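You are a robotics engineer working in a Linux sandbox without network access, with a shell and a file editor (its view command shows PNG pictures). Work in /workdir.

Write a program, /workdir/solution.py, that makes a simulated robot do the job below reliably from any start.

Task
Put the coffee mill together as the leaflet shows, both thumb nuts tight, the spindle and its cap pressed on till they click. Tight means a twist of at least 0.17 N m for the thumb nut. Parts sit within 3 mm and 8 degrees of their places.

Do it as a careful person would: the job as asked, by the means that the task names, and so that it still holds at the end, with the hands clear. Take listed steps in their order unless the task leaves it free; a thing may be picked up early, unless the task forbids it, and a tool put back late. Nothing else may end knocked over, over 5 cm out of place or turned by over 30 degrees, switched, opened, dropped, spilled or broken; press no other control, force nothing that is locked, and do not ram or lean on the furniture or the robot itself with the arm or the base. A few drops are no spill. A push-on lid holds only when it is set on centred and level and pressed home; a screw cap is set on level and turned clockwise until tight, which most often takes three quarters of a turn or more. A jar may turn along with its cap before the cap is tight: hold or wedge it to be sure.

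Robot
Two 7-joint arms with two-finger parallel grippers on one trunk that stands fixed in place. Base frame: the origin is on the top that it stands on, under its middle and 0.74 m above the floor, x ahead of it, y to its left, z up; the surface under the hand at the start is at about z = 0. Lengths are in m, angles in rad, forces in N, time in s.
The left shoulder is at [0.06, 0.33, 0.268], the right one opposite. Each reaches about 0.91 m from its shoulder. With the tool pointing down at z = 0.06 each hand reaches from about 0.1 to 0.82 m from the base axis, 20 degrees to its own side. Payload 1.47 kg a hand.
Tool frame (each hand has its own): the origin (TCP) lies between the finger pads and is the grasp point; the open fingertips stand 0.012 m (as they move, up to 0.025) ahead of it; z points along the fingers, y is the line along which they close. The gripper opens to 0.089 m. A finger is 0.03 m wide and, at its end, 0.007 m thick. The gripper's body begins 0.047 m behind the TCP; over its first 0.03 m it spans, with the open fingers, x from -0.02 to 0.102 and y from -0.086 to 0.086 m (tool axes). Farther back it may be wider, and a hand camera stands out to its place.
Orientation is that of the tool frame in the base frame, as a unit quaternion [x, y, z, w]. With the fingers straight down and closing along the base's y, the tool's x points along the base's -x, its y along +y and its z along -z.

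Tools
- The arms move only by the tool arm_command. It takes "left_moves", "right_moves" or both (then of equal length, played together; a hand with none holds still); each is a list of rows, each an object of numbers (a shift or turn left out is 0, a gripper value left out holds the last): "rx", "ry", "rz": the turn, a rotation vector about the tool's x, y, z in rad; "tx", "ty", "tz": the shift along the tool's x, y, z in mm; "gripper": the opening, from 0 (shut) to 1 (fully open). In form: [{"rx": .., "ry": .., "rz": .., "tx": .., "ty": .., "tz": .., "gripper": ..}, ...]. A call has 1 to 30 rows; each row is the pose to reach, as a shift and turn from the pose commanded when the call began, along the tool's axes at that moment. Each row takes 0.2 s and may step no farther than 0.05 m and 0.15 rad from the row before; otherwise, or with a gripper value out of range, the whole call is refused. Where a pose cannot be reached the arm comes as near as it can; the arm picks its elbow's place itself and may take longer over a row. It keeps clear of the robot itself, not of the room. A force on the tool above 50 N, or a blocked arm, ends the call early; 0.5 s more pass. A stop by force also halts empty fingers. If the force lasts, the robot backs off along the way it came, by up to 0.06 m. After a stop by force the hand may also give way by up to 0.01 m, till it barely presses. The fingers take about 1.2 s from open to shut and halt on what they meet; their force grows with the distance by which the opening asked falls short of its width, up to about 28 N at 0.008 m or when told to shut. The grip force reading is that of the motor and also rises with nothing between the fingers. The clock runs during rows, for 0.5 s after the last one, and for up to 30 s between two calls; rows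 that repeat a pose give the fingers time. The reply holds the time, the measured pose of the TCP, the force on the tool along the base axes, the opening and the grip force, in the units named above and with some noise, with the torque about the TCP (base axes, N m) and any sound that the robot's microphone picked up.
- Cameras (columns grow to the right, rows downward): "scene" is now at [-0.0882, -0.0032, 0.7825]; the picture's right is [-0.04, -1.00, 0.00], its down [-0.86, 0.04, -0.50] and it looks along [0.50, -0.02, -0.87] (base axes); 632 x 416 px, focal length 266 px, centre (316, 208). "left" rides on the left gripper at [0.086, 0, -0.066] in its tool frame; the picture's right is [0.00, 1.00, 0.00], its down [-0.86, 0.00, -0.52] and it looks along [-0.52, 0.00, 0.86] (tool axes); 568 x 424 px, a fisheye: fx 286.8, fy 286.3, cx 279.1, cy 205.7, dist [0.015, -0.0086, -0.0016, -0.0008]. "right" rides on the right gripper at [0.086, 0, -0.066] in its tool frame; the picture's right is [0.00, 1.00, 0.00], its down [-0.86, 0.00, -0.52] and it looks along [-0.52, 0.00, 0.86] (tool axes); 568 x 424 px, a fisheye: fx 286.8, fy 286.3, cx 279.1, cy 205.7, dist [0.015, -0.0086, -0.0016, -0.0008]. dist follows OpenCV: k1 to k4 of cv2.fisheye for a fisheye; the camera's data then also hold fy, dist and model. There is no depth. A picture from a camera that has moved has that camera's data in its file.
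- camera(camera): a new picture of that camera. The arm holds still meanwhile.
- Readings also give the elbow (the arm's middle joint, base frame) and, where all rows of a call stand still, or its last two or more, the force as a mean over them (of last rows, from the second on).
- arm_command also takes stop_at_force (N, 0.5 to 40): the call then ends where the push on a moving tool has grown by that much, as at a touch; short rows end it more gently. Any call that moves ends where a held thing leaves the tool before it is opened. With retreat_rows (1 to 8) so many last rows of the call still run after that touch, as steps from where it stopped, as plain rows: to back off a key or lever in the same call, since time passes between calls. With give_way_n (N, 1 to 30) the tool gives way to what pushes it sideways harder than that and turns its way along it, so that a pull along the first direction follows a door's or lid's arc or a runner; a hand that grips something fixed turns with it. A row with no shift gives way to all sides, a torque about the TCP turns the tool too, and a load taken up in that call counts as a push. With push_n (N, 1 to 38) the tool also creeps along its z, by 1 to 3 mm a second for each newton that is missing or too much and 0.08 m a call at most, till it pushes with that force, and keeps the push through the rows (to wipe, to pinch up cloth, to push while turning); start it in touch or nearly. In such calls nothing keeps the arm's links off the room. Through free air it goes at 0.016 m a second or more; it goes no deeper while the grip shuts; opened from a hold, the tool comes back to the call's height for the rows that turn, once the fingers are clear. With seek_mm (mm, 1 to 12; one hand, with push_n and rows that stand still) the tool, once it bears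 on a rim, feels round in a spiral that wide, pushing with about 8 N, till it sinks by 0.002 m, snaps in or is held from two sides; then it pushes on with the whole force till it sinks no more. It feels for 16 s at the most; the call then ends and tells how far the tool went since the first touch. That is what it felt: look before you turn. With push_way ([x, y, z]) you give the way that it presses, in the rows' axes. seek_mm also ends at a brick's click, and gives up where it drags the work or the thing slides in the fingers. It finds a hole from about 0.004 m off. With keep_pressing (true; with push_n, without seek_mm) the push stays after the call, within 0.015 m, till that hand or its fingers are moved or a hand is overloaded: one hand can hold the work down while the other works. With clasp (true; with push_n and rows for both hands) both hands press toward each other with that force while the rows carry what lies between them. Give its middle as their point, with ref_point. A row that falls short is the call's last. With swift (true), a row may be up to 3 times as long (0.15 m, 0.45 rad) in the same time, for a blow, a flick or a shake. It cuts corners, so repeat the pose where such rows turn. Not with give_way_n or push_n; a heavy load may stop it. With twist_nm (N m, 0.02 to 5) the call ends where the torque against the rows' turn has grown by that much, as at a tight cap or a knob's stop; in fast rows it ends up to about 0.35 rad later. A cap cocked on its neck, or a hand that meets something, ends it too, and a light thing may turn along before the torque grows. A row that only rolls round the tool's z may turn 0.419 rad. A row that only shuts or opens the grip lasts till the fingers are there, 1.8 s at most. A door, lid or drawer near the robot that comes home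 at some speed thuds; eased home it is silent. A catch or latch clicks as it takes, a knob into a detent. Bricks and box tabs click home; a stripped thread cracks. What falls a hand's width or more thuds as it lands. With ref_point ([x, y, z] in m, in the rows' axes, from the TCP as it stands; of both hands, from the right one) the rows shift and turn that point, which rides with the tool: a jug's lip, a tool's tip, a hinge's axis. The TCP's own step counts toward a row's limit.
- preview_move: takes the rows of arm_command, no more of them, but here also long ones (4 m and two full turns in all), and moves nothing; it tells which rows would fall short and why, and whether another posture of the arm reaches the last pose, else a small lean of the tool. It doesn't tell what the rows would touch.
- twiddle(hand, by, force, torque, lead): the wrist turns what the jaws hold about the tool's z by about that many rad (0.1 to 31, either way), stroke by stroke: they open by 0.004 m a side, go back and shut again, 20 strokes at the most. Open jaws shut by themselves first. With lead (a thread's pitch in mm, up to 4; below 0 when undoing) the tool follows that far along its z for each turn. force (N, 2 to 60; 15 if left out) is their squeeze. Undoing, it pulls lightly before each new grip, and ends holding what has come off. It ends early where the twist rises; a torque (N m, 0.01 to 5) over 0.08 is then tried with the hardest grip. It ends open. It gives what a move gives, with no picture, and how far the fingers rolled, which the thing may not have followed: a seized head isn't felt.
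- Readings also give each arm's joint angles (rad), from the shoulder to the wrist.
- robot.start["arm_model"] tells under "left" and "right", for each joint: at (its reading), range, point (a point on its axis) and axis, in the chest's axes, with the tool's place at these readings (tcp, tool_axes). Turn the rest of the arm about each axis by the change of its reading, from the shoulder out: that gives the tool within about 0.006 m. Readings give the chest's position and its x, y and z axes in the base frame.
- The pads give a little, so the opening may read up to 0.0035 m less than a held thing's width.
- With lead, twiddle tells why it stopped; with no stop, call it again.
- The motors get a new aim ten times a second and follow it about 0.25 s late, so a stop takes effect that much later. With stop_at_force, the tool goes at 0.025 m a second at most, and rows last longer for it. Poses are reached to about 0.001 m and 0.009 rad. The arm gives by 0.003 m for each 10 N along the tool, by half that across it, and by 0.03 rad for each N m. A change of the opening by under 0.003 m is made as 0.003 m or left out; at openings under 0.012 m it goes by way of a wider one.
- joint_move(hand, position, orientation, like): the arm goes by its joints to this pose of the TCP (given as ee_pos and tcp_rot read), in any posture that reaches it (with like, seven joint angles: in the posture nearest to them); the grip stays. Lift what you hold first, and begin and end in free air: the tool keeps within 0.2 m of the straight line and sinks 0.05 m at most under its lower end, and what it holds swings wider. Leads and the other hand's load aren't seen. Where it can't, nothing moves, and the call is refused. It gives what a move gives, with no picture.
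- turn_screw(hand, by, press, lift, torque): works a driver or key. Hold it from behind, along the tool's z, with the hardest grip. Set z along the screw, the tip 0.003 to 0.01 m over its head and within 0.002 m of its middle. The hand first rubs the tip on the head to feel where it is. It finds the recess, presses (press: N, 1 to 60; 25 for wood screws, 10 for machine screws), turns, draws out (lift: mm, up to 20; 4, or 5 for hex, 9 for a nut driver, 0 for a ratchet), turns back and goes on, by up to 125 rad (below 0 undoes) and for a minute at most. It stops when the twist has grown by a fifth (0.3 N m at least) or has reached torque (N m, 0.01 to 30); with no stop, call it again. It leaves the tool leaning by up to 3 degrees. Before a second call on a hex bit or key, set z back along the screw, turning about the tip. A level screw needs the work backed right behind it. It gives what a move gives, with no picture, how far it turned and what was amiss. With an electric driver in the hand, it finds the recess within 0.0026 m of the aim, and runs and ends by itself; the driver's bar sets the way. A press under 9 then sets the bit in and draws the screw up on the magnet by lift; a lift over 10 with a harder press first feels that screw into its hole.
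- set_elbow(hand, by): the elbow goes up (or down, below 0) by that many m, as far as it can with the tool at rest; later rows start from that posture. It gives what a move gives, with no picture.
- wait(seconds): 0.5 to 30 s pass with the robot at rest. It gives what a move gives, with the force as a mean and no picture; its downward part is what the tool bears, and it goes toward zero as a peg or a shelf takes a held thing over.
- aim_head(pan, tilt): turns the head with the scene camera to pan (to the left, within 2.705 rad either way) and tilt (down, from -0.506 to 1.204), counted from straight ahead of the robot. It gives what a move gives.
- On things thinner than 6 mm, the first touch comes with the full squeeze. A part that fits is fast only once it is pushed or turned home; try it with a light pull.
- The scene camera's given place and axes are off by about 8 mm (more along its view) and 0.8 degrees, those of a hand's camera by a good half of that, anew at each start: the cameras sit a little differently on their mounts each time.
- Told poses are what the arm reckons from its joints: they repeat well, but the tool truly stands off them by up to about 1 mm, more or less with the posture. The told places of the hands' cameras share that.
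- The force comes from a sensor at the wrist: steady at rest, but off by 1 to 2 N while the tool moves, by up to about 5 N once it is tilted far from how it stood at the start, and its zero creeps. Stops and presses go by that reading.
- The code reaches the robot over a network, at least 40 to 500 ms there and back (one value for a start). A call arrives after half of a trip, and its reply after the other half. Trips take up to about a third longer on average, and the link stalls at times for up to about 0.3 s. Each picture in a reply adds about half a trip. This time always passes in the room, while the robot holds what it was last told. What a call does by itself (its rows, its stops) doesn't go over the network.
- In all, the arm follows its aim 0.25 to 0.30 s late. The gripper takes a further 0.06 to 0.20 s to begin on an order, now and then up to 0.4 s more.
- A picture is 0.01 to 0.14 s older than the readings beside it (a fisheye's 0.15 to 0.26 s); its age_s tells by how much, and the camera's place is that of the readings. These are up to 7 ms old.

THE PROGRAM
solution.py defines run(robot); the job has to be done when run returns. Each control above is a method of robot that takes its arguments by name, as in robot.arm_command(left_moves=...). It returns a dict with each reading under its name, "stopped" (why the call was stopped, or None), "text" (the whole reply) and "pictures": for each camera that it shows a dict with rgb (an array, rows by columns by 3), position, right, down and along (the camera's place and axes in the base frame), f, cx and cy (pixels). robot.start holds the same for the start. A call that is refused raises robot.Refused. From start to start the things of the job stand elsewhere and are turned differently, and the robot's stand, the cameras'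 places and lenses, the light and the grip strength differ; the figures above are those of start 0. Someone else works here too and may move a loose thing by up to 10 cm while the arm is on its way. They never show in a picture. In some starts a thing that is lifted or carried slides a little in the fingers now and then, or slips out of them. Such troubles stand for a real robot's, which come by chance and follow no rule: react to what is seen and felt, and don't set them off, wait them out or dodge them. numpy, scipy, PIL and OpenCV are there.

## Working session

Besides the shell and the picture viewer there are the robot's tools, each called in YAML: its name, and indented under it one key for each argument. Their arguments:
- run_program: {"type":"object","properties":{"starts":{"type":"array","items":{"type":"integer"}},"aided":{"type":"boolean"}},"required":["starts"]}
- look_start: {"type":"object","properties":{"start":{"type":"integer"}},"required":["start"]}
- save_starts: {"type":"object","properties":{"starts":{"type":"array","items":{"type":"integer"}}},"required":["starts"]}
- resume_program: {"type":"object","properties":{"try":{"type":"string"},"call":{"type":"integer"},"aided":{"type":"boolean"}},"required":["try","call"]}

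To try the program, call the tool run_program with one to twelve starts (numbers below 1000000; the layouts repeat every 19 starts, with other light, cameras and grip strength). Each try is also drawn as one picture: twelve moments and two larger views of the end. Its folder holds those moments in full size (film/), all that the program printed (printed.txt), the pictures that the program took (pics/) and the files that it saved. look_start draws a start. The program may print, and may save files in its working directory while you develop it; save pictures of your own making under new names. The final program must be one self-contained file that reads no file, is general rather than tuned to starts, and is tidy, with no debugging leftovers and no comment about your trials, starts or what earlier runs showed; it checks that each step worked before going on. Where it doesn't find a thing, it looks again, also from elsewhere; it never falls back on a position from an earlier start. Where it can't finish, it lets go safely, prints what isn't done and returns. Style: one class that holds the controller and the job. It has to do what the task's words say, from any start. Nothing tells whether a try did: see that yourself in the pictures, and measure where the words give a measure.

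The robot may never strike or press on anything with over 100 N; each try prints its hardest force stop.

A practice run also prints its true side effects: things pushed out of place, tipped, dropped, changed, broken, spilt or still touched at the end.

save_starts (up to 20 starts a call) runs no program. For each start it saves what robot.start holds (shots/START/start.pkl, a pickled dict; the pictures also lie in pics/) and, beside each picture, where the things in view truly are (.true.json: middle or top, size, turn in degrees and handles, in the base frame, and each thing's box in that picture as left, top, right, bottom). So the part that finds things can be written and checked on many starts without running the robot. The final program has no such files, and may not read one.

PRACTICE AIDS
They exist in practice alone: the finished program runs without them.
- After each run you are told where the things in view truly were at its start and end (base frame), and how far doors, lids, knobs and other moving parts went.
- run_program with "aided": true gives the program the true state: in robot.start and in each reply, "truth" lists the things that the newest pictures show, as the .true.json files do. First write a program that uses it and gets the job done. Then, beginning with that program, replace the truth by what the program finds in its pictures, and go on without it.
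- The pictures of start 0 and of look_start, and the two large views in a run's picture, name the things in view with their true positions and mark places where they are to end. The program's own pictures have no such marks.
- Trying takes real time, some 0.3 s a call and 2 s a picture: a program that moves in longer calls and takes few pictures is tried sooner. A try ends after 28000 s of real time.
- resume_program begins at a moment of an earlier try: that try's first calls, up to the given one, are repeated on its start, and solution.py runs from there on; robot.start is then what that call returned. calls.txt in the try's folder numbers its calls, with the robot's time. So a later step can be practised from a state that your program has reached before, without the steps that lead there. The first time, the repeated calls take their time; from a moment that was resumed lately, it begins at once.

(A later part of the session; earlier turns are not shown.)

```bash
cd /workdir && cat src/f_space.py src/f_zgrips.py src/g_motion.py
```

```text
# ---------------------------------------------------------------- keeping clear

def skin(solids, gap):
    """Points on solids, near enough to each other to show where they meet others."""
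    def curves(s):
        yield from creases(s, gap)
        if s.round:
            a = np.linspace(0, 2 * np.pi, max(6, int(2 * np.pi * s.half[0] / gap)), endpoint=False)
            for z in np.arange(gap - s.half[2], s.half[2], gap):
                ring = np.c_[np.cos(a), np.sin(a), 0 * a] * np.interp(z, [-s.half[2], s.half[2]], s.radii)
                yield ring + z * EZ, ring
        else:
            corners = np.array(list(itertools.product((-1, 1), repeat=3))) * s.half
            yield corners, corners
    return gathered(solids, curves)[0]


def body(solids, gap=5.0):
    points = skin(solids, gap)
    return Record(solids=list(solids), points=points, low=points.min(0), high=points.max(0))


def moved(thing, T):
    points = apply(T, thing.points)
    return Record(solids=placed(thing.solids, T), points=points, low=points.min(0), high=points.max(0))


@lru_cache(None)
def part_body(kind):
    return body(SHAPES[kind].solids)


@lru_cache(None)
def hand_body(opening):
    return body(gripper(opening), 9.0)


def clearance(thing, poses, obstacles, enough=25.0):
    """The least gap, up to enough, between a body at any of the poses and the obstacles."""
    points = np.concatenate([apply(T, thing.points) for T in poses])
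    low, high = points.min(0) - enough, points.max(0) + enough
    gap, near = enough, []
    for o in obstacles:
        if np.all(o.low < high) and np.all(o.high > low):
            close = points[np.all((points > o.low - enough) & (points < o.high + enough), 1)]
            if len(close):
                gap = min(gap, -depth_in_any(o.solids, close).max())
            near.append(o.points[np.all((o.points > low) & (o.points < high), 1)])
    if near and gap > 0:
        near = np.concatenate(near)
        near = np.concatenate([apply(inverse(T), near) for T in poses])
        near = near[np.all((near > thing.low - enough) & (near < thing.high + enough), 1)]
        if len(near):
            gap = min(gap, -depth_in_any(thing.solids, near).max())
    return gap


def between(A, B, share):
    return nudged(A, share * step_between(A, B))


def line(A, B, gap=12.0):
    """Poses along the straight way from A to B."""
    step = step_between(A, B)
    count = int(max(length(step[:3]), 100 * length(step[3:])) / gap) + 2
    return [nudged(A, share * step) for share in np.linspace(0, 1, count)]


def column(hand):
    solids = [tube((0, 15), 66, "robot"), tube((15, 170), 54, "robot"), tube((170, 345), 66, "robot"),
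              block((-115, -40), (-32, 32), (10, 100), "robot")]
    return body(placed(solids, pose(shoulder(hand) * [1, 1, 0])), 25)


def slabs(*spans):
    return [body([block(*span, "room")], 2000) for span in spans]


FRAME = [*map(column, HANDS),
         body([tube((0, 85), 51, "robot"), block((-110, 70), (-27, 27), (80, 111), "robot"),
               block((-70, 12), (-20, 20), (110, 800), "robot")], 12)]
FLOOR = slabs(((-900, 1500), (-1500, 1500), (-300, 0)))

# What stands around the table, counted from its middle: the far wall, the left wall with its
# window and sill, and the things on the counter to the right.
SURROUNDINGS = slabs(((400, 1500), (-1500, 1500), (0, 1500)), ((-50, 500), (600, 1500), (0, 1500)),
                     ((-1200, 500), (600, 1500), (0, 240)), ((-1200, 500), (690, 1500), (0, 1500)),
                     ((-1200, 10), (548, 700), (160, 245)), ((-1200, 500), (-1500, -690), (0, 320)))

# Places on the left half of the table to look at, each with the camera's side and slant in degrees.
MAIN_PLACES = (90, 160, 20, 12), (400, 200, 180, 12), (480, 380, 180, 12), (280, 400, 0, 12)
FAR_PLACES = (60, 480, -20, 35), (620, 330, 180, 30), (-30, 170, -20, 35), (300, 60, 90, 20), (330, 520, -90, 25)
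# ---------------------------------------------------------------- ways to hold a part

LEANS = (0, 9, 14, -14, 19, 25, -25, 35, -35, 45, -45)


def turnings(kind):
    """The turns about a part's own z that leave it as it is."""
    step = 15 if SHAPES[kind].round else 180 if kind == "bridge" else 360
    return [spin(EZ * a * DEG) for a in range(0, 360, step)]


@lru_cache(None)
def grips(kind, from_below=False):
    """Tool poses in a part's frame that close across its waist, the best ones first."""
    width, low, high = WAISTS[kind]
    tip, span = tip_reach(width), high - low
    waist = np.outer(np.linspace(low, high, 49), EZ)
    flip = pose((low + high) * EZ, turn(np.pi * EY)) if from_below else np.eye(4)
    heights = [low - 3, low - 1.5, *(high - d for d in (48, 36, 27, 20, 15, 12, 9, 7, 5.5) if d < span), low]
    sides = (0, np.pi) if len(turnings(kind)) == 1 else (0,)
    found = []
    for side, lean, height, aside in itertools.product(sides, LEANS, heights, (0, 10, -10)):
        G = flip @ pose(height * EZ, tool_axes(side, lean * DEG)) @ pose((aside * np.sign(lean), 0, -tip))
        x, _, z = apply(inverse(G), waist).T
        overlap = span * np.mean((np.abs(x) < 14) & (z < tip + 0.01) & (z > tip - 36))
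        if (overlap >= min(5.0, 0.9 * span) and (lean or not aside) and (span < 12 or height >= low)
                and clearance(hand_body(round(width + 2)), [G], [part_body(kind)], 1) > 0.2):
            firmness = min(overlap + max(0, low - height), 30)
            cost = 0.25 * bool(lean) + abs(lean) / 25 + 0.015 * abs(aside) + 5 / firmness
            found.append(Record(pose=G, side=side, lean=lean, aside=aside, height=height, cost=cost))
    return sorted(found, key=lambda g: g.cost)
class Trouble(Exception):
    """A step did not go as it should."""


class MillAssembler:
    """Drives the robot and puts the coffee mill together."""

    def __init__(self, robot):
        self.robot = robot
        self.now = robot.start
        self.mount = dict.fromkeys(HANDS, MOUNT)
        self.chance = np.random.default_rng(0)
        self.room = FLOOR
        self.fixtures = []
        self.unseen = slabs(((-100, 900), (-900, 900), (0, 150)))
        self.case = None
        self.loose = []
        self.built = {}
        self.held = dict.fromkeys(HANDS)
        self.setbacks = dict.fromkeys(HANDS, 0)
        self.boards = []
        self.last_seen = {}
        self.case_in_doubt = False
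        self.busy = HANDS[0]
        self.wood = {}
        self.snapped = False

    # ------------------------------------------------------------ readings and plain moves

    def call(self, control, **arguments):
        reply = getattr(self.robot, control)(**arguments)
        if "left_ee_pos" in reply:
            self.now = reply
            self.snapped |= "snap" in str(reply.get("heard")) or "click" in str(reply.get("heard"))
            for hand, part in self.held.items():
                if part and (self.opening(hand) < WAISTS[part.kind][0] - 5):
                    self.held[hand] = None
                    self.last_seen[part.kind] = self.tool(hand)[:3, 3]
                    raise Trouble("the " + part.kind + " slipped out of the fingers")
        return reply

    def tool(self, hand):
        return pose(1000 * np.array(self.now[hand + "_ee_pos"]),
                    Rotation.from_quat(self.now[hand + "_tcp_rot"]).as_matrix())

    def joints(self, hand):
        return np.array(self.now[hand + "_joint angles"])

    def opening(self, hand):
        return 1000 * self.now[hand + "_opening"]

    def force(self, hand):
        return np.array(self.now[hand + "_ft_force"])

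    def play(self, hand, steps, **options):
        rows = [dict(zip(("tx", "ty", "tz", "rx", "ry", "rz"), map(float, s))) for s in steps]
        return self.call("arm_command", **{hand + "_moves": rows}, **options)

    def glide(self, hand, goal, pace=35.0, **options):
        """Moves straight to goal by pace millimetres a row; tells whether nothing stopped it."""
        while True:
            step = step_between(self.tool(hand), goal)
            count = int(np.ceil(max(length(step[:3]) / pace, length(step[3:]) / 0.12, 1)))
            reply = self.play(hand, [step * k / count for k in range(1, min(count, 30) + 1)], **options)
            nearer = length(step_between(self.tool(hand), goal)) < length(step) - 1
            if reply["stopped"] or count <= 30 or not nearer:
                return not reply["stopped"]

    def follow(self, hand, poses, **options):
        return self.play(hand, [step_between(self.tool(hand), T) for T in poses], **options)

    def is_at(self, hand, goal, within=3.0):
        step = step_between(self.tool(hand), goal)
        return length(step[:3]) < within and length(step[3:]) < 0.03

    def set_fingers(self, hand, opening):
        share = float(np.clip(opening / WIDEST, 0, 1))
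        return self.call("arm_command", **{hand + "_moves": [{"gripper": share}]})

    # ------------------------------------------------------------ ways through the room

    def mill(self, without=()):
        """The case and the parts on it, as obstacles."""
        if self.case is None:
            return []
        return [moved(part_body("case"), self.case)] + [
            moved(part_body(part.kind), self.case @ part.pose)
            for name, part in self.built.items() if name not in without]

    def obstacles(self, hand, without=(), parked=True):
        """What a hand has to keep off, with the other arm at its rest or else where it now is."""
        other = HANDS[1 - HANDS.index(hand)]
        joints = rest_joints(other) if parked else self.joints(other)
        tools, balls, radii = arm_frames(other, joints)
        arm = body([tube((-r, r), r, "robot", frame=pose(at)) for at, r in zip(balls[0], radii)], 60)
        return [*self.room, *self.unseen, *self.fixtures, *FRAME, *self.mill(), arm, moved(hand_body(89), tools[0]),
                *[moved(part_body(p.kind), p.pose) for p in self.loose if not any(p is w for w in without)]]

    def arm_is_clear(self, hand, joints, obstacles):
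        """Which rows of joint angles keep the arm off the obstacles and off its own foot."""
        _, balls, radii = arm_frames(hand, joints)
        own = FRAME[HANDS.index(hand)]
        clear = np.all(depth_in_any(own.solids, balls[:, 4:]) < -radii[4:], 1)
        low, high = balls.min((0, 1)) - 90, balls.max((0, 1)) + 90
        for o in obstacles:
            if o is not own and np.all(o.low < high) and np.all(o.high > low):
                clear &= np.all(depth_in_any(o.solids, balls) < -radii - 8, 1)
        return clear

    def posture(self, hand, poses, obstacles):
        """The best joint angles at the first pose from which the arm can go on through the others.

        Gives them with their awkwardness, or None.
        """
        later = cost = None
        for T in poses[::-1]:
            q = postures(hand, T)
            q = q[self.arm_is_clear(hand, q, obstacles)] if len(q) else q
            if not len(q):
                return None
            tight = np.maximum(0, 0.45 - np.minimum(q - JOINT_LOW, JOINT_HIGH - q))
            own = 0.5 * q[:, 2] ** 2 + 0.25 * q[:, 4] ** 2 + 12 * (tight ** 2).sum(1) + 1.5 * (q[:, 5] < 0)
            own = own / len(poses)
            if later is not None:
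                change = length(q[:, None] - later)
                own += np.min(np.where(change < 1.3, 0.3 * change ** 2 + cost, np.inf), 1)
            later, cost = q, own
        best = np.argmin(cost + 0.02 * length(later - self.joints(hand)))
        return Record(joints=later[best], cost=cost[best]) if np.isfinite(cost[best]) else None

    def gap_along(self, hand, poses, obstacles, enough=25.0):
        """The least clearance of the hand and what it holds at these poses."""
        gap = clearance(hand_body(round(self.opening(hand))), poses, obstacles, enough)
        part = self.held[hand]
        if part:
            gap = min(gap, clearance(part_body(part.kind), [T @ part.hold for T in poses], obstacles, enough))
        return gap

    def swing_is_clear(self, hand, start, end, obstacles, gap=15):
        way = np.linspace(start, end, int(np.abs(end - start).max() / 0.08) + 3)
        return (self.arm_is_clear(hand, way[1:], obstacles).all()
                and self.gap_along(hand, arm_frames(hand, way)[0], obstacles, gap) >= gap)

    def swing_to(self, hand, goal, joints):
        try:
            reply = self.call("joint_move", hand=hand, position=(goal[:3, 3] / 1000).tolist(),
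                              orientation=Rotation.from_matrix(goal[:3, :3]).as_quat().tolist(),
                              like=joints.tolist())
        except self.robot.Refused:
            return False
        if reply["stopped"]:
            raise Trouble("the arm met something on its way")
        return True

    def route(self, hand, start, end, obstacles, tries):
        """Joint angles to swing through from start to end: straight, or by a waypoint drawn by chance."""
        if self.swing_is_clear(hand, start, end, obstacles):
            return [end]
        for spread in np.linspace(0.3, 1.5, tries):
            middle = start + self.chance.uniform(0.15, 0.85) * (end - start)
            T = arm_frames(hand, middle)[0][0]
            by = spread * self.chance.normal(size=4)
            via = postures(hand, pose(T[:3, 3] + [80 * by[0] + 30, 70 * by[1], 60 * abs(by[2])],
                                      turn(0.7 * by[3] * EZ) @ T[:3, :3]))
            via = via[self.arm_is_clear(hand, via, obstacles)] if len(via) else via
            if len(via):
                via = via[np.argmin(length(via - middle))]
                if (self.swing_is_clear(hand, via, end, obstacles)
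                        and self.swing_is_clear(hand, start, via, obstacles)):
                    return [via, end]
        return None

    def travel(self, hand, goal, then=()):
        """Takes the hand over everything to goal, in a posture that also suits the poses after it."""
        self.park(HANDS[1 - HANDS.index(hand)])
        if not (self.cross(hand, goal, then) or self.cross(hand, rest_pose(hand), ())
                and self.cross(hand, goal, then)):
            raise Trouble("no way for the arm")

    def cross(self, hand, goal, then):
        """Rises no more than it must, swings across and comes down."""
        obstacles = self.obstacles(hand, parked=False)
        for tries, height in itertools.product((0, 14), (0, 100, 140, 180, 220, 260, 300, 350)):
            here, joints = self.tool(hand), self.joints(hand)
            start, end = (shifted(T, EZ * max(0, height - T[2, 3])) for T in (here, goal))
            if min(self.gap_along(hand, [T], obstacles, 16) for T in (start, end)) < 16:
                continue
            plan = self.posture(hand, [*line(end, goal, 80)[:-1], goal, *then], obstacles)
            risen = np.r_[postures(hand, start), [joints + 1]] if height > here[2, 3] else joints[None]
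            risen = risen[np.argmin(length(risen - joints))]
            stops = plan and self.route(hand, risen, plan.joints, obstacles, tries)
            if not stops:
                continue
            if height > here[2, 3]:
                self.glide(hand, start)
                if not self.swing_is_clear(hand, self.joints(hand), stops[0], obstacles, 8):
                    continue
            if (all(self.swing_to(hand, arm_frames(hand, via)[0][0], via) for via in stops[:-1])
                    and self.swing_to(hand, end, plan.joints)):
                if end[2, 3] > goal[2, 3] and not self.glide(hand, goal):
                    raise Trouble("the hand met something on its way down")
                return self.is_at(hand, goal, 6)
        return False

    def park(self, hand, height=460):
        rest = rest_pose(hand, height)
        if not (self.is_at(hand, rest, 10) or self.cross(hand, rest, ())):
            raise Trouble("no way for the arm to its rest")

    def draw_in(self, hand):
        """Brings the hand straight toward its shoulder, away from whatever it stands near."""
        T = self.tool(hand)
        out = (T[:3, 3] - shoulder(hand)) * [1, 1, 0]
        T[:3, 3] = shoulder(hand) * [1, 1, 0] + 250 * unit(out) + max(T[2, 3], 300) * EZ
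        self.glide(hand, T)

    # ------------------------------------------------------------ taking pictures

    def look(self, hand):
        self.call("wait", seconds=0.5)
        view = make_view(self.call("camera", camera=hand)["pictures"][hand], hand)
        view.tool, view.wood = self.tool(hand), self.wood.get(hand)
        view.camera = view.tool @ self.mount[hand]
        view.blinds = placed(gripper(round(self.opening(hand))), view.tool)
        del view.blinds[1:5]
        return view

    def vantage(self, hand, target, distance, heading, slant, apart=(), subject=()):
        """A tool pose from which the camera sees target, as near as may be to the wished direction.

        heading is the side of the target on which the camera stands and slant its angle from
        straight above; apart lists directions that have been looked from already.
        """
        obstacles = self.obstacles(hand)
        screens = [s for o in self.obstacles(hand, subject) for s in o.solids
                   if s.stuff != "room" and depth_in(s, target) < -12]
        options = []
        for turned, tipped, far in itertools.product(np.arange(-180, 180, 20) * DEG,
                                                     np.array([0, -15, 15, -30]) * DEG, (1, 1.2, 1.5, 2)):
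            way = np.sin(slant + tipped) * level_way(heading + turned) + np.cos(slant + tipped) * EZ
            alike = sum(max(0, 0.7 - angle_between(way, other)) for other in apart)
            cost = 0.5 * abs(turned) + 2 * abs(tipped) + 3 * (far - 1) + 8 * alike
            options.append((cost, way * distance * far, tool_axes(heading + turned, slant + tipped - 31 * DEG)))
        best = None
        for cost, offset, axes in sorted(options, key=lambda o: o[0]):
            if best and cost > best[0]:
                break
            T = pose(target + offset - axes @ MOUNT[:3, 3], axes)
            if self.gap_along(hand, [T, shifted(T, 40 * EZ), shifted(T, 90 * EZ)], obstacles, 17) < 17:
                continue
            plan = self.posture(hand, [T], obstacles)
            if plan and not hidden(screens, target[None], target + offset)[0]:
                if best is None or cost + plan.cost < best[0]:
                    best = cost + plan.cost, T
        if best is None:
            raise Trouble("no place to look from")
        return best[1]

    def look_at(self, hand, target, distance, heading, slant=31 * DEG, earlier=(), subject=()):
        target = np.asarray(target, float)
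        apart = [view.camera[:3, 3] - target for view in earlier]
        self.travel(hand, self.vantage(hand, target, distance, heading, slant, apart, subject))
        return self.look(hand)
```

```bash
cd /workdir && cat src/h_find.py src/i_parts.py src/j_search.py
```

```text
    # ------------------------------------------------------------ the room and the case

    def overview(self):
        """A picture of the whole table from the head, with both hands out of the way."""
        for hand in HANDS:
            self.park(hand, 300)
        self.call("aim_head", pan=0.0, tilt=1.08)
        self.call("wait", seconds=0.5)
        view = make_view(self.call("camera", camera="scene")["pictures"]["scene"], "scene")
        view.camera = view.told
        return view

    def find_room(self, view):
        """Finds the table and the leaflet roughly, in the head's picture."""
        found = []
        for kind, ahead, turns_by in (("table", 300, (-2, 0, 2)), ("leaflet", 480, range(-9, 10, 3))):
            poses = [pose((ahead, 0, 0), turn(EZ * a * DEG)) for a in turns_by]
            rough = best_match([view], SHAPES[kind], poses, grid((160, 260), 7), 1.5)
            found.append(fit([view], SHAPES[kind], rough.pose, sliding(10, 0.05), (4, 2)).pose)
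        self.place_room(*found)

    def refine_room(self, views):
        found = []
        for kind, T in (("table", self.table), ("leaflet", self.leaflet)):
            seen = sorted(views, key=lambda v: -len(traces(v, SHAPES[kind], T).points) / length(
                apply(T, SHAPES[kind].hull) - v.camera[:3, 3]).min())[:8]
            poses = [T @ spin(EZ * a * DEG) for a in (-1.5, 0, 1.5)]
            rough = best_match(seen, SHAPES[kind], poses, grid(36, 3), 1.5)
            found.append(fit(seen, SHAPES[kind], rough.pose, sliding(4, 0.02), (4, 2)).pose)
            print("  room", kind, step_between(T, found[-1])[[0, 1, 5]] * [1, 1, 57], found[-1][:2, 3], round(rough.score, 2))
        self.place_room(*found)

    def place_room(self, table, leaflet):
        """Sets up the walls, which stand along the table's far and left edges, and the leaflet."""
        self.table, self.leaflet = table, leaflet
        self.room = FLOOR + [moved(slab, pose(table[:3, 3])) for slab in SURROUNDINGS]
        sheet = block((-3, 60), (-214, 214), (-30, 306), "paper")
        prop = block((60, 195), (-214, 214), (0, 110), "paper")
        self.fixtures[:1] = [moved(body([*placed([sheet], spin(EY * 29.3 * DEG)), prop], 12), leaflet)]

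    def spot_case(self, view):
        """The case's rough pose, from the green patch whose edges suit it best."""
        shifts = grid((330, 480), 5) + [350, 0, 0]
        colour = np.log(sample(view.rgb, project(view, (shifts + 45 * EZ).reshape(193, -1, 3))) + 14)
        green = (colour[..., 1] - np.maximum(colour[..., 0], colour[..., 2] - 0.03) > 0.02).astype(np.float32)
        green = cv2.blur(green, (23, 23)).ravel()
        green[apply(inverse(self.leaflet), shifts)[:, 0] > -40] *= 0.5
        at = shifts[np.argmax(green)]
        poses = [pose(at, turn(EZ * a * DEG)) for a in range(0, 180, 5)]
        return best_match([view], SHAPES["case"], poses, grid(30, 3), 0).pose

    def case_in(self, view, near, reach):
        """The case's pose in one hand's view, near a pose or its quarter turn."""
        poses = [near @ spin(EZ * (a + b) * DEG) for a in (0, 90) for b in range(-9, 10, 3)]
        rough = best_match([view], SHAPES["case"], poses, grid(reach, 3), 1.5).pose
        return fit([view], SHAPES["case"], rough, [6, 6, 6, 0.02, 0.02, 0.05], (4, 3, 2))

    def calibrate(self, hand, views):
        """Finds how the hand's camera truly sits, from views of the case from several sides."""
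        corners = SHAPES["case"].points[::25]
        seen = [(view, self.case_in(view, self.case, 24)) for view in views]
        marks = []
        for view, found in seen:
            T = found.pose if found.pose[:3, 0] @ self.case[:3, 0] > 0 else found.pose @ spin(EZ * np.pi)
            marks.append(project(view, apply(T, corners)))

        def unpack(x):
            return nudged(self.case, np.r_[x[:2], 0, 0, 0, x[2]]), nudged(np.eye(4), x[3:])

        def misses(x):
            T, error = unpack(x)
            pixels = [project(recamera(view, error), apply(T, corners)) for view in views]
            return np.r_[np.ravel(np.array(pixels) - marks) / 3, x[3:] / LENS_SLACK]

        T, error = unpack(optimize.least_squares(misses, np.zeros(9), loss="soft_l1").x)
        found = fit([recamera(view, error) for view in views], SHAPES["case"], T, sliding(3, 0.02), (3, 2, 2),
                    lens=LENS_SLACK)
        self.mount[hand] = self.mount[hand] @ error @ found.error
        self.case = found.pose
        for view in views:
            view.camera = view.tool @ self.mount[hand]
        return found.support

    def study_case(self, hand):
        """Looks at the case from five sides and sets the hand's camera right by it."""
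        middle = self.case[:3, 3] + 60 * EZ
        views = [self.look_at(hand, middle, 260, heading_of(middle - shoulder(hand)), 20 * DEG)]
        self.case = upright(self.case_in(views[0], self.case, 30).pose)
        for side, slant, distance, aside in ((90, 55, 220, 0), (10, 25, 190, 60), (-90, 55, 220, 0),
                                             (190, 35, 280, -110)):
            side = heading_of(self.case[:3, 0]) + side * DEG
            target = middle + aside * level_way(side + np.pi / 2) - 0.4 * abs(aside) * level_way(side)
            views.append(self.look_at(hand, target, distance, side, slant * DEG))
        if self.calibrate(hand, views) < 0.25:
            raise Trouble("the case was not seen well")
        return views

    def find_opening(self, views):
        """Turns the case's frame so that its -y is the side where the wall is darker in the middle."""
        def wall(xs):
            return np.array(list(itertools.product(xs, [-52], (16, 22, 28, 34))))

        patches = wall((-20, -10, 0, 10, 20)), wall((-45, -37, 37, 45))
        shades = []
        for T in (self.case, self.case @ spin(EZ * np.pi)):
            total, weight = -0.2, 1.0
            for view in views:
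                middle, flanks = (apply(T, p) for p in patches)
                eye, points = view.camera[:3, 3], np.r_[middle, flanks]
                seen = in_picture(view, project(view, points)) & ~hidden(self.screens(view), points, eye)
                if seen.mean() > 0.7 and length(eye - T[:3, 3]) < 450:
                    tone = tints(sample(view.rgb, project(view, points)[None]))[0, :, 0]
                    inner = np.arange(len(points)) < len(middle)
                    share = 6 * (unit(eye - middle.mean(0)) @ -T[:3, 1]) ** 2
                    total += share * (np.median(tone[seen & inner]) - np.median(tone[seen & ~inner]))
                    weight += share
            edges = sum(agreement(v, SHAPES["case"], T, np.zeros((1, 3)))[0] for v in views)
            print("  opening", round(total / weight, 2), round(weight, 1), round(edges, 2))
            shades.append(total / weight - 2 * edges)
        if shades[1] < shades[0]:
            self.case = self.case @ spin(EZ * np.pi)
    # ------------------------------------------------------------ finding boards and parts

    def learn_wood(self, views):
        """Takes each camera's picture of the table's wood as the measure for its colours."""
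        spots = apply(self.table, grid((300, 450), 25))
        for hand in HANDS:
            pixels = [(view, project(view, spots)) for view in views if view.hand == hand]
            seen = np.concatenate([tints(sample(v.rgb, p[None]))[0, in_picture(v, p, 40)] for v, p in pixels])
            self.wood[hand] = np.median(seen[(seen[:, 1] > 0.03) & (seen[:, 2] < -0.06)], 0)
        for view in views:
            view.wood = self.wood[view.hand]

    def screens(self, view):
        """The solids that may hide a loose part from a view."""
        return view.blinds + [s for o in (*FRAME, *self.fixtures[:1], *self.mill()) for s in o.solids]

    def table_cells(self):
        return apply(self.table, grid((388, 592), 4) + 14 * EZ).reshape(-1, 195, 3)

    def table_map(self, views, stuff):
        """For each cell of the table, the odds that this stuff lies there."""
        cells = self.table_cells()
        total, weights = 0, 0.01
        for view in views:
            if "cells" not in view.fields:
                eye, pixels, coarse = view.camera[:3, 3], project(view, cells), cells[::3, ::3]
                free = ~hidden(self.screens(view), coarse.reshape(-1, 3), eye).reshape(coarse.shape[:2])
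                free = cv2.erode(cv2.resize(free.astype(np.float32), cells.shape[1::-1]), None) > 0.99
                sharpness = (300 * eye[2] / length(cells - eye) ** 2) ** 4
                view.fields["cells"] = pixels, np.minimum(sharpness, 3) * free * in_picture(view, pixels, 8)
            pixels, weight = view.fields["cells"]
            total, weights = total + weight * sample(likeness(view, stuff), pixels), weights + weight
        return total / weights

    def views_of(self, point, views, count):
        """The views that show a point best, from different sides."""
        views = [v for v in views if in_picture(v, project(v, point), 25)]
        around = point + [[0, 0, 0], [9, 9, 0], [-9, 9, 0], [0, -12, 0]]
        views = [v for v in views if not hidden(self.screens(v), around, v.camera[:3, 3]).any()]
        chosen = []
        while views and len(chosen) < count:
            def cost(view):
                way = view.camera[:3, 3] - point
                alike = sum(max(0, 0.5 - angle_between(way, v.camera[:3, 3] - point)) for v in chosen)
                return length(way) * (1 + alike + max(0, angle_between(way, EZ) - 0.7))
            costs = [cost(view) for view in views]
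            if chosen and min(costs) > 620:
                break
            chosen.append(views.pop(int(np.argmin(costs))))
        return chosen

    def find_boards(self, views):
        """Finds the two blue boards, and the parts that are still on their stands."""
        cells = self.table_cells()
        labels, count = ndimage.label(ndimage.binary_opening(self.table_map(views, "blue") > 0.5, iterations=2))
        sizes = ndimage.sum_labels(labels > 0, labels, range(1, count + 1))
        patches = [cells[labels == k + 1, :2] for k in np.argsort(sizes)[::-1][:2] if sizes[k] > 1200]
        if len(patches) == 1 and len(patches[0]) > 4500:
            halves = patches[0][:, 1] > np.median(patches[0][:, 1])
            patches = [patches[0][halves], patches[0][~halves]]
        for patch in patches:
            (x, y), _, angle = cv2.minAreaRect(patch.astype(np.float32))
            seen = self.views_of(np.array([x, y, 8]), views, 4)
            poses = [pose((x, y, 0), turn(EZ * (angle + a + b) * DEG)) for a in (0, 90) for b in (-4, -2, 0, 2, 4)]
            T = best_match(seen, SHAPES["board"], poses, grid(15, 3), 1.5).pose
            T = fit(seen, SHAPES["board"], T, sliding(4, 0.03), (4, 2)).pose
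            options = []
            for kind, half in itertools.product(STANDS, (0, np.pi)):
                board = T @ spin(EZ * half)
                parts = [self.settle(k, board @ pose(at), views, on_stand=True) for k, at in STANDS[kind].items()]
                score = sum(agreement(v, SHAPES[kind], board, np.zeros((1, 3)))[0] for v in seen) / len(seen)
                options.append((score + 0.3 * max(p.score for p in parts), kind, board, parts))
            _, kind, board, parts = max(options, key=lambda option: option[0])
            self.boards.append(board)
            self.fixtures.append(moved(part_body(kind), board))
            self.loose += [part for part in parts if part.score > 0.35]

    def settle(self, kind, T, views, on_stand=False):
        """A part as the views show it near a pose; one that is all but level is taken as level."""
        thing = SHAPES[kind]
        views = self.views_of(apply(T, thing.middle), views, 4)
        if not views:
            return Record(kind=kind, pose=T, score=0.0, views=[], level=False, sure=False)
        about = 1e-4 if thing.round else 0.15
        level, doubt = on_stand, 0.2 * (len(views) == 1)
        if not on_stand:
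            T = fit(views, thing, T, [4, 4, 3, 0.25, 0.25, about], (4, 3, 2)).pose
            hull, tilt = apply(T, thing.hull), angle_between(T[:3, 2], EZ)
            under = self.ground(hull)
            level = tilt < (0.05 if np.ptp(under) else 0.3) and abs(hull[:, 2].min() - under.max()) < 4.5
            if level:
                T = pose(apply(T, thing.middle), upright(T)[:3, :3]) @ pose(-thing.middle)
                T[2, 3] = under.max()
            else:
                steady = np.ptp(under) > 0 or tilt > 2.9 or abs(tilt - np.pi / 2) < 0.35
                doubt += (0.04 if steady else 0.15) + 0.05 * max(0, abs((hull[:, 2] - under).min()) - 1.2)
                if thing.round:
                    T = pose(T[:3, 3], turn(EZ * heading_of(T[:3, 2])) @ turn(EY * tilt))
        if level:
            T = fit(views, thing, T, sliding(2.5, about / 3), (3, 2)).pose
        score = float(rating(views, kind, T)[0] - doubt)
        return Record(kind=kind, pose=T, score=score, views=views, level=level,
                      sure=on_stand or (level and score > 0.72 and len(views) > 1))

    def match(self, kind, at, views, tilts):
        """The part of this kind, resting on the ground near a point, that suits the views best."""
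        thing = SHAPES[kind]
        seen = self.views_of(at, views, 2 + thing.round)
        if not seen:
            return self.settle(kind, pose(at), [])
        found, size = [], length(thing.hull - thing.middle).max()
        for axes in attitudes(kind, tilts):
            T = pose(at, axes) @ pose(-thing.middle)
            shifts, hull = grid(6 + 0.6 * size, 1.8 + size / 40), apply(T, thing.hull[::len(thing.hull) // 40 + 1])
            rests = (self.ground(hull + shifts[:, None]) - hull[:, 2]).max(1)
            shifts[:, 2] = rests if thing.round else (rests + self.ground(at + shifts) - hull[:, 2].min()) / 2
            scores = rating(seen, kind, T, shifts, 0.6 + size / 70)
            found.append((scores.max(), shifted(T, shifts[np.argmax(scores)])))
        chosen = []
        for _, T in sorted(found, key=lambda item: -item[0]):
            if len(chosen) < 3 and all(length(step_between(T, other)[3:]) > 0.3 for other in chosen):
                chosen.append(T)
        return max((self.settle(kind, T, views) for T in chosen), key=lambda part: part.score)

    def candidates(self, kind, views, count):
        """Points where the table shows a patch of a part's stuff and size that nothing known explains."""
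        thing, cells = SHAPES[kind], self.table_cells()
        stuff = thing.solids[0].stuff
        odds = self.table_map(views, stuff)
        if kind == "ring":
            odds = np.maximum(odds, self.table_map(views, "dark"))
        x, y, _ = np.moveaxis(apply(inverse(self.leaflet), cells), -1, 0)
        odds[(np.abs(y) < 222) & (np.abs(x - 20) < 30)] = 0
        for known in self.loose:
            hull = apply(known.pose, SHAPES[known.kind].hull)
            if known.kind != "spindle" or not known.level:
                marks = apply(inverse(self.table), hull)[:, :2] / 4 + np.array(odds.shape[::-1]) // 2
                cv2.fillConvexPoly(odds, cv2.convexHull(marks.round().astype(np.int32)), 0)
        size = max(thing.solids[0].half[1], 7) / 4
        odds[:5] = odds[-5:] = odds[:, -5:] = 0
        response = cv2.GaussianBlur(odds, (0, 0), 0.6 * size) - cv2.GaussianBlur(odds, (0, 0), 1.8 * size)
        if thing.round and kind != "spindle":
            xx, xy, yy = (ndimage.gaussian_filter(odds, 0.8 * size, order) for order in ((0, 2), (1, 1), (2, 0)))
            response -= 0.5 * size ** 2 * np.hypot(xx - yy, 2 * xy)
        for _ in range(count):
            best = np.unravel_index(np.argmax(response), response.shape)
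            if response[best] > 0.04:
                yield cells[best]
            response[length(cells - cells[best]) < 6 * size + 12] = 0

    def missing(self):
        kinds = [step.kind for name, step in STEPS.items() if name not in self.built]
        for part in (*self.loose, *filter(None, self.held.values())):
            if part.kind in kinds:
                kinds.remove(part.kind)
        return kinds

    def admit(self, parts, least):
        """Takes the best of the parts found as known, if they are missed and stand in no other's place."""
        for part in sorted(parts, key=lambda p: -p.score):
            inside = apply(part.pose, np.concatenate(list(innards(part.kind).values())))
            taken = any(length(middle_of(p) - middle_of(part)) < 16
                        or np.mean(depth_in_any(placed(SHAPES[p.kind].solids, p.pose), inside) > 0) > 0.2
                        for p in self.loose)
            if part.score > least and part.kind in self.missing() and not taken:
                self.loose.append(part)

    def find_parts(self, views):
        """Looks for the missing parts in the views: first standing as they should, then any way round."""
        found = []
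        for kind in sorted(set(self.missing()), key=lambda k: SHAPES[k].round):
            found += [self.match(kind, at, views, (0,)) for at in self.candidates(kind, views, 3 + (kind == "nut"))]
        self.admit(found, 0.78)
        for kind in sorted(set(self.missing())):
            for at in self.candidates(kind, views, 4):
                found += [self.match(kind, at, views, tilts) for tilts in ((0,), odd_tilts(kind))]
        self.admit(found, 0.5)
        print("  known", [(p.kind, round(p.score, 2), round(angle_between(p.pose[:3, 2], EZ) / DEG)) for p in self.loose if not p.sure], "missing", self.missing())
    # ------------------------------------------------------------ searching

    def scan(self, hand, places):
        """Views from above of places on the hand's side of the table."""
        views = []
        for x, y, heading, slant in places:
            try:
                views.append(self.look_at(hand, (x, y * SIDE[hand], 0), 320, heading * DEG * SIDE[hand], slant * DEG))
            except Trouble as trouble:
                print("  scan", trouble)
                self.rise(hand)
        return views

    def survey(self):
        """Finds the room, the case, the boards and the parts."""
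        for hand in HANDS:
            self.draw_in(hand)
        view = self.overview()
        self.find_room(view)
        self.case = self.spot_case(view)
        views = []
        for hand in HANDS:
            views += self.study_case(hand) + self.scan(hand, MAIN_PLACES)
        self.refine_room(views)
        self.find_opening(views)
        self.learn_wood(views)
        self.find_boards(views)
        self.find_parts(views)
        self.unseen = []

    def look_round(self, point, distance, slant, count, subject=()):
        """Views of a point from different sides, by the hand that is nearer to it."""
        views = []
        for hand in sorted(HANDS, key=lambda h: length(shoulder(h) - point) + 250 * self.setbacks[h]):
            try:
                while len(views) < count:
                    heading = heading_of(point - shoulder(hand)) + (-0.9, 0.9, 2.5)[len(views) % 3]
                    views.append(self.look_at(hand, point, distance, heading, slant * DEG, views, subject))
            except Trouble as trouble:
                print("  look round", trouble)
                self.rise(hand)
        return views

    def lose(self, part):
        self.loose = [p for p in self.loose if p is not part]
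        self.last_seen[part.kind] = middle_of(part)

    def fetch(self, name):
        """The loose part for a step; one that is missing is sought where it last was, then everywhere."""
        kind, views = STEPS[name].kind, []
        for places in (None, MAIN_PLACES, FAR_PLACES):
            if any(p.kind == kind for p in self.loose):
                break
            if places:
                views += [view for hand in HANDS for view in self.scan(hand, places)]
            elif kind in self.last_seen:
                views += self.look_round(self.last_seen[kind] * [1, 1, 0], 300, 22, 2)
            if views:
                self.find_parts(views)
        parts = [p for p in self.loose if p.kind == kind]
        if not parts:
            raise Trouble("the " + kind + " was not found")
        return min(parts, key=lambda p: (not p.level, length(middle_of(p) - self.case[:3, 3])))

    def inspect(self, part):
        """Looks at a part from near by, to learn for sure what it is and how it lies."""
        at = middle_of(part)
        views = self.look_round(at, 150 + 1.5 * length(SHAPES[part.kind].hull).max(), 35, 3, [part])
        self.lose(part)
        found = [self.settle(part.kind, part.pose, views)]
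        for kind in set(self.missing()) | {part.kind}:
            if kind == part.kind or SHAPES[kind].solids[0].stuff == SHAPES[part.kind].solids[0].stuff and SHAPES[kind].round:
                found += [self.match(kind, at, views, tilts) for tilts in ((0,), odd_tilts(kind))]
        print("  inspected", [(p.kind, round(p.score, 2), round(angle_between(p.pose[:3, 2], EZ) / DEG)) for p in found])
        best = max(found, key=lambda p: p.score + 0.1 * (p.kind == part.kind))
        best.sure = True
        self.admit([best], 0.45)
```

```bash
cd /workdir && cat src/k_handle.py
```

```text
    # ------------------------------------------------------------ planning a grip

    def site(self, hand, kind, T, way_in, spare, turns=None, without=()):
        """A place where a hand is to close on a part or let it go.

        way_in lists the shifts through which the hand comes, spare the openings beyond the waist
        that it may have, and turns the changes of the part's pose that do as well.
        """
        return Record(hand=hand, kind=kind, pose=T, way_in=way_in, spare=spare, turns=turns or turnings(kind),
                      reach={}, obstacles=self.obstacles(hand, without))

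    def upright_site(self, hand, kind, T, rise, spare=(9, 5), **options):
        way_in = [h * EZ for h in np.linspace(rise, 0, int(rise / 14) + 2)]
        return self.site(hand, kind, T, way_in, spare, **options)

    def place_site(self, hand, name, without=()):
        step = STEPS[name]
        if name != "drawer":
            rise = step.entry - step.pose[2, 3] + 18
            return self.upright_site(hand, step.kind, self.seat(name), rise, without=without)
        way_in = [self.case[:3, :3] @ by for by in ((0, -55, 60), (0, -55, 30), (0, -55, 0), (0, -28, 0), (0, 0, 0))]
        return self.site(hand, name, self.drawer_at(HALF_OUT), way_in, (9,), without=without)

    def seat(self, name):
        """The pose in which a part is to sit."""
        return self.case @ (self.built["crank"].pose @ GRIP_SEAT if name == "grip" else STEPS[name].pose)

    def drawer_at(self, out, up=0.0):
        return self.case @ shifted(STEPS["drawer"].pose, (0, -out, up))

    def stance(self, site, grip):
        """The best way to stand at a site with this grip, or None."""
        goals = [site.pose @ turned @ grip.pose for turned in site.turns]
        if (grip.side, grip.lean) not in site.reach:
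            plans = [T[2, 2] < -0.5 and self.posture(
                site.hand, [shifted(T, by) for by in (site.way_in[0] + 70 * EZ, site.way_in[0], 0 * EZ)],
                site.obstacles) for T in goals]
            site.reach[grip.side, grip.lean] = sorted((plan.cost, k) for k, plan in enumerate(plans) if plan)
        best = None
        for awkward, k in site.reach[grip.side, grip.lean]:
            if best and best.cost < awkward + 0.12:
                break
            poses = [shifted(goals[k], by) for by in site.way_in]
            for extra in site.spare:
                opening = round(WAISTS[site.kind][0] + extra)
                if clearance(hand_body(opening), poses[-1:], site.obstacles, 1) < 0.4:
                    continue
                gap = clearance(hand_body(opening), poses, site.obstacles[1:], 8)
                cost = awkward + 0.8 / (max(gap, 0) + 0.6) + 0.04 * (site.spare[0] - extra)
                if gap >= 0.4 and (best is None or cost < best.cost):
                    above = [shifted(poses[0], h * EZ) for h in (40, 80, 130)]
                    if clearance(hand_body(opening), above, site.obstacles, 10) >= 10:
                        best = Record(cost=cost, turn=site.turns[k], opening=opening, goal=goals[k], first=poses[0])
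                if gap > 3:
                    break
        return best

    def plan(self, part, target, choices=None, without=()):
        """The hand and grip with which a part is best taken from where it lies to a site, or None."""
        best = None
        for rank, hand in enumerate(sorted(HANDS, key=lambda h: length(shoulder(h) - part.pose[:3, 3]))):
            extra = 0.4 * rank + 2.0 * self.setbacks[hand]
            source = self.upright_site(hand, part.kind, part.pose, 55, (14, 9, 6), without=without)
            site = target(hand)
            for grip in choices or grips(part.kind):
                if best and best.cost < grip.cost + extra + 0.3:
                    break
                pick = self.stance(source, grip)
                place = pick and self.stance(site, grip)
                if place and (best is None or grip.cost + extra + pick.cost + place.cost < best.cost):
                    best = Record(cost=grip.cost + extra + pick.cost + place.cost, hand=hand, grip=grip,
                                  pick=pick, place=place, site=site)
        return best

    def ground(self, points):
        """The height of the table or board under points."""
        over = [np.all(np.abs(apply(inverse(T), points)[..., :2]) < BOARD.half[:2], -1) for T in self.boards]
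        return 2 * BOARD.half[2] * np.any([np.zeros(np.shape(points)[:-1], bool), *over], 0)

    def drawer_path(self):
        """The drawer at places along its way into the case."""
        return [self.drawer_at(out, 0.5) for out in np.linspace(HALF_OUT + 55, 0, 6)]

    def free_spots(self, part):
        """Flat, free places within easy reach where a part could be set down, the best ones first."""
        things = [*self.fixtures, *FRAME, *self.mill(),
                  *[moved(part_body(p.kind), p.pose) for p in self.loose if p is not part]]
        if "drawer" not in self.built:
            things += [moved(part_body("drawer"), T) for T in self.drawer_path()]
        spots = grid((160, 440), 20) + [340, 0, 0]
        gaps = spatial.cKDTree(np.concatenate([t.points[:, :2] for t in things])).query(spots[:, :2])[0]
        gaps -= length(SHAPES[part.kind].hull[:, :2]).max()
        reach = np.min([length(spots - shoulder(hand) * [1, 1, 0]) for hand in HANDS], 0)
        cost = (length(spots - part.pose[:3, 3]) / 250 + np.abs(reach - 300) / 100 + 40 / np.clip(gaps, 1, 60)
                + np.maximum(0, 190 - length(spots - self.case[:3, 3])) / 50)
        cost[(gaps < 8) | (apply(inverse(self.leaflet), spots)[:, 0] > -50)] = np.inf
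        spots[:, 2] = self.ground(spots)
        for _ in range(4):
            spot = spots[np.argmin(cost)]
            if np.isfinite(cost.min()):
                yield spot
            cost[length(spots - spot) < 90] = np.inf

    def rest_site(self, hand, part, spot, lying):
        """A site just over a spot, for the part upright or on its side and turned any way."""
        T = pose(spot + 3 * EZ)
        if lying:
            hull = SHAPES[part.kind].hull
            T = T @ pose((-hull[:, 2].mean(), 0, hull[:, 0].max()), turn(EY * np.pi / 2))
        turns = [inverse(T) @ pose(spot, turn(EZ * a * DEG)) @ pose(-spot) @ T @ spin(EZ * roll)
                 for a in range(0, 360, 15) for roll in ((0, np.pi) if lying else (0,))]
        return self.upright_site(hand, part.kind, T, 45, (12, 7), turns=turns, without=[part])

    def plan_aside(self, part):
        """A plan to set a part down on a free spot: upright or, if it stands on its head, lying."""
        on_head = part.pose[2, 2] < -0.5
        for spot in self.free_spots(part):
            plan = self.plan(part, lambda hand: self.rest_site(hand, part, spot, on_head), grips(part.kind, on_head))
            if plan:
                return plan
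        return None

    def next_move(self, name, part):
        """The part to move next and its plan: to its seat if that can be done, else out of the way."""
        def straight(*without):
            return self.plan(part, lambda hand: self.place_site(hand, name, [part, *without]), without=without)

        others = [p for p in self.loose if p is not part]
        if name == "drawer":
            for other in others:
                if clearance(part_body(name), self.drawer_path(), [moved(part_body(other.kind), other.pose)]) < 5:
                    return other, self.plan_aside(other), False
        plan = straight()
        if plan:
            return part, plan, True
        for other in sorted(others, key=lambda p: length(p.pose[:3, 3] - self.seat(name)[:3, 3]))[:2]:
            if name == "drawer" and straight(other):
                return other, self.plan_aside(other), False
        for mover in [part, *sorted(others, key=lambda p: length(p.pose[:3, 3] - part.pose[:3, 3]))[:2]]:
            plan = self.plan_aside(mover)
            if plan:
                return mover, plan, False
        return part, None, False
```

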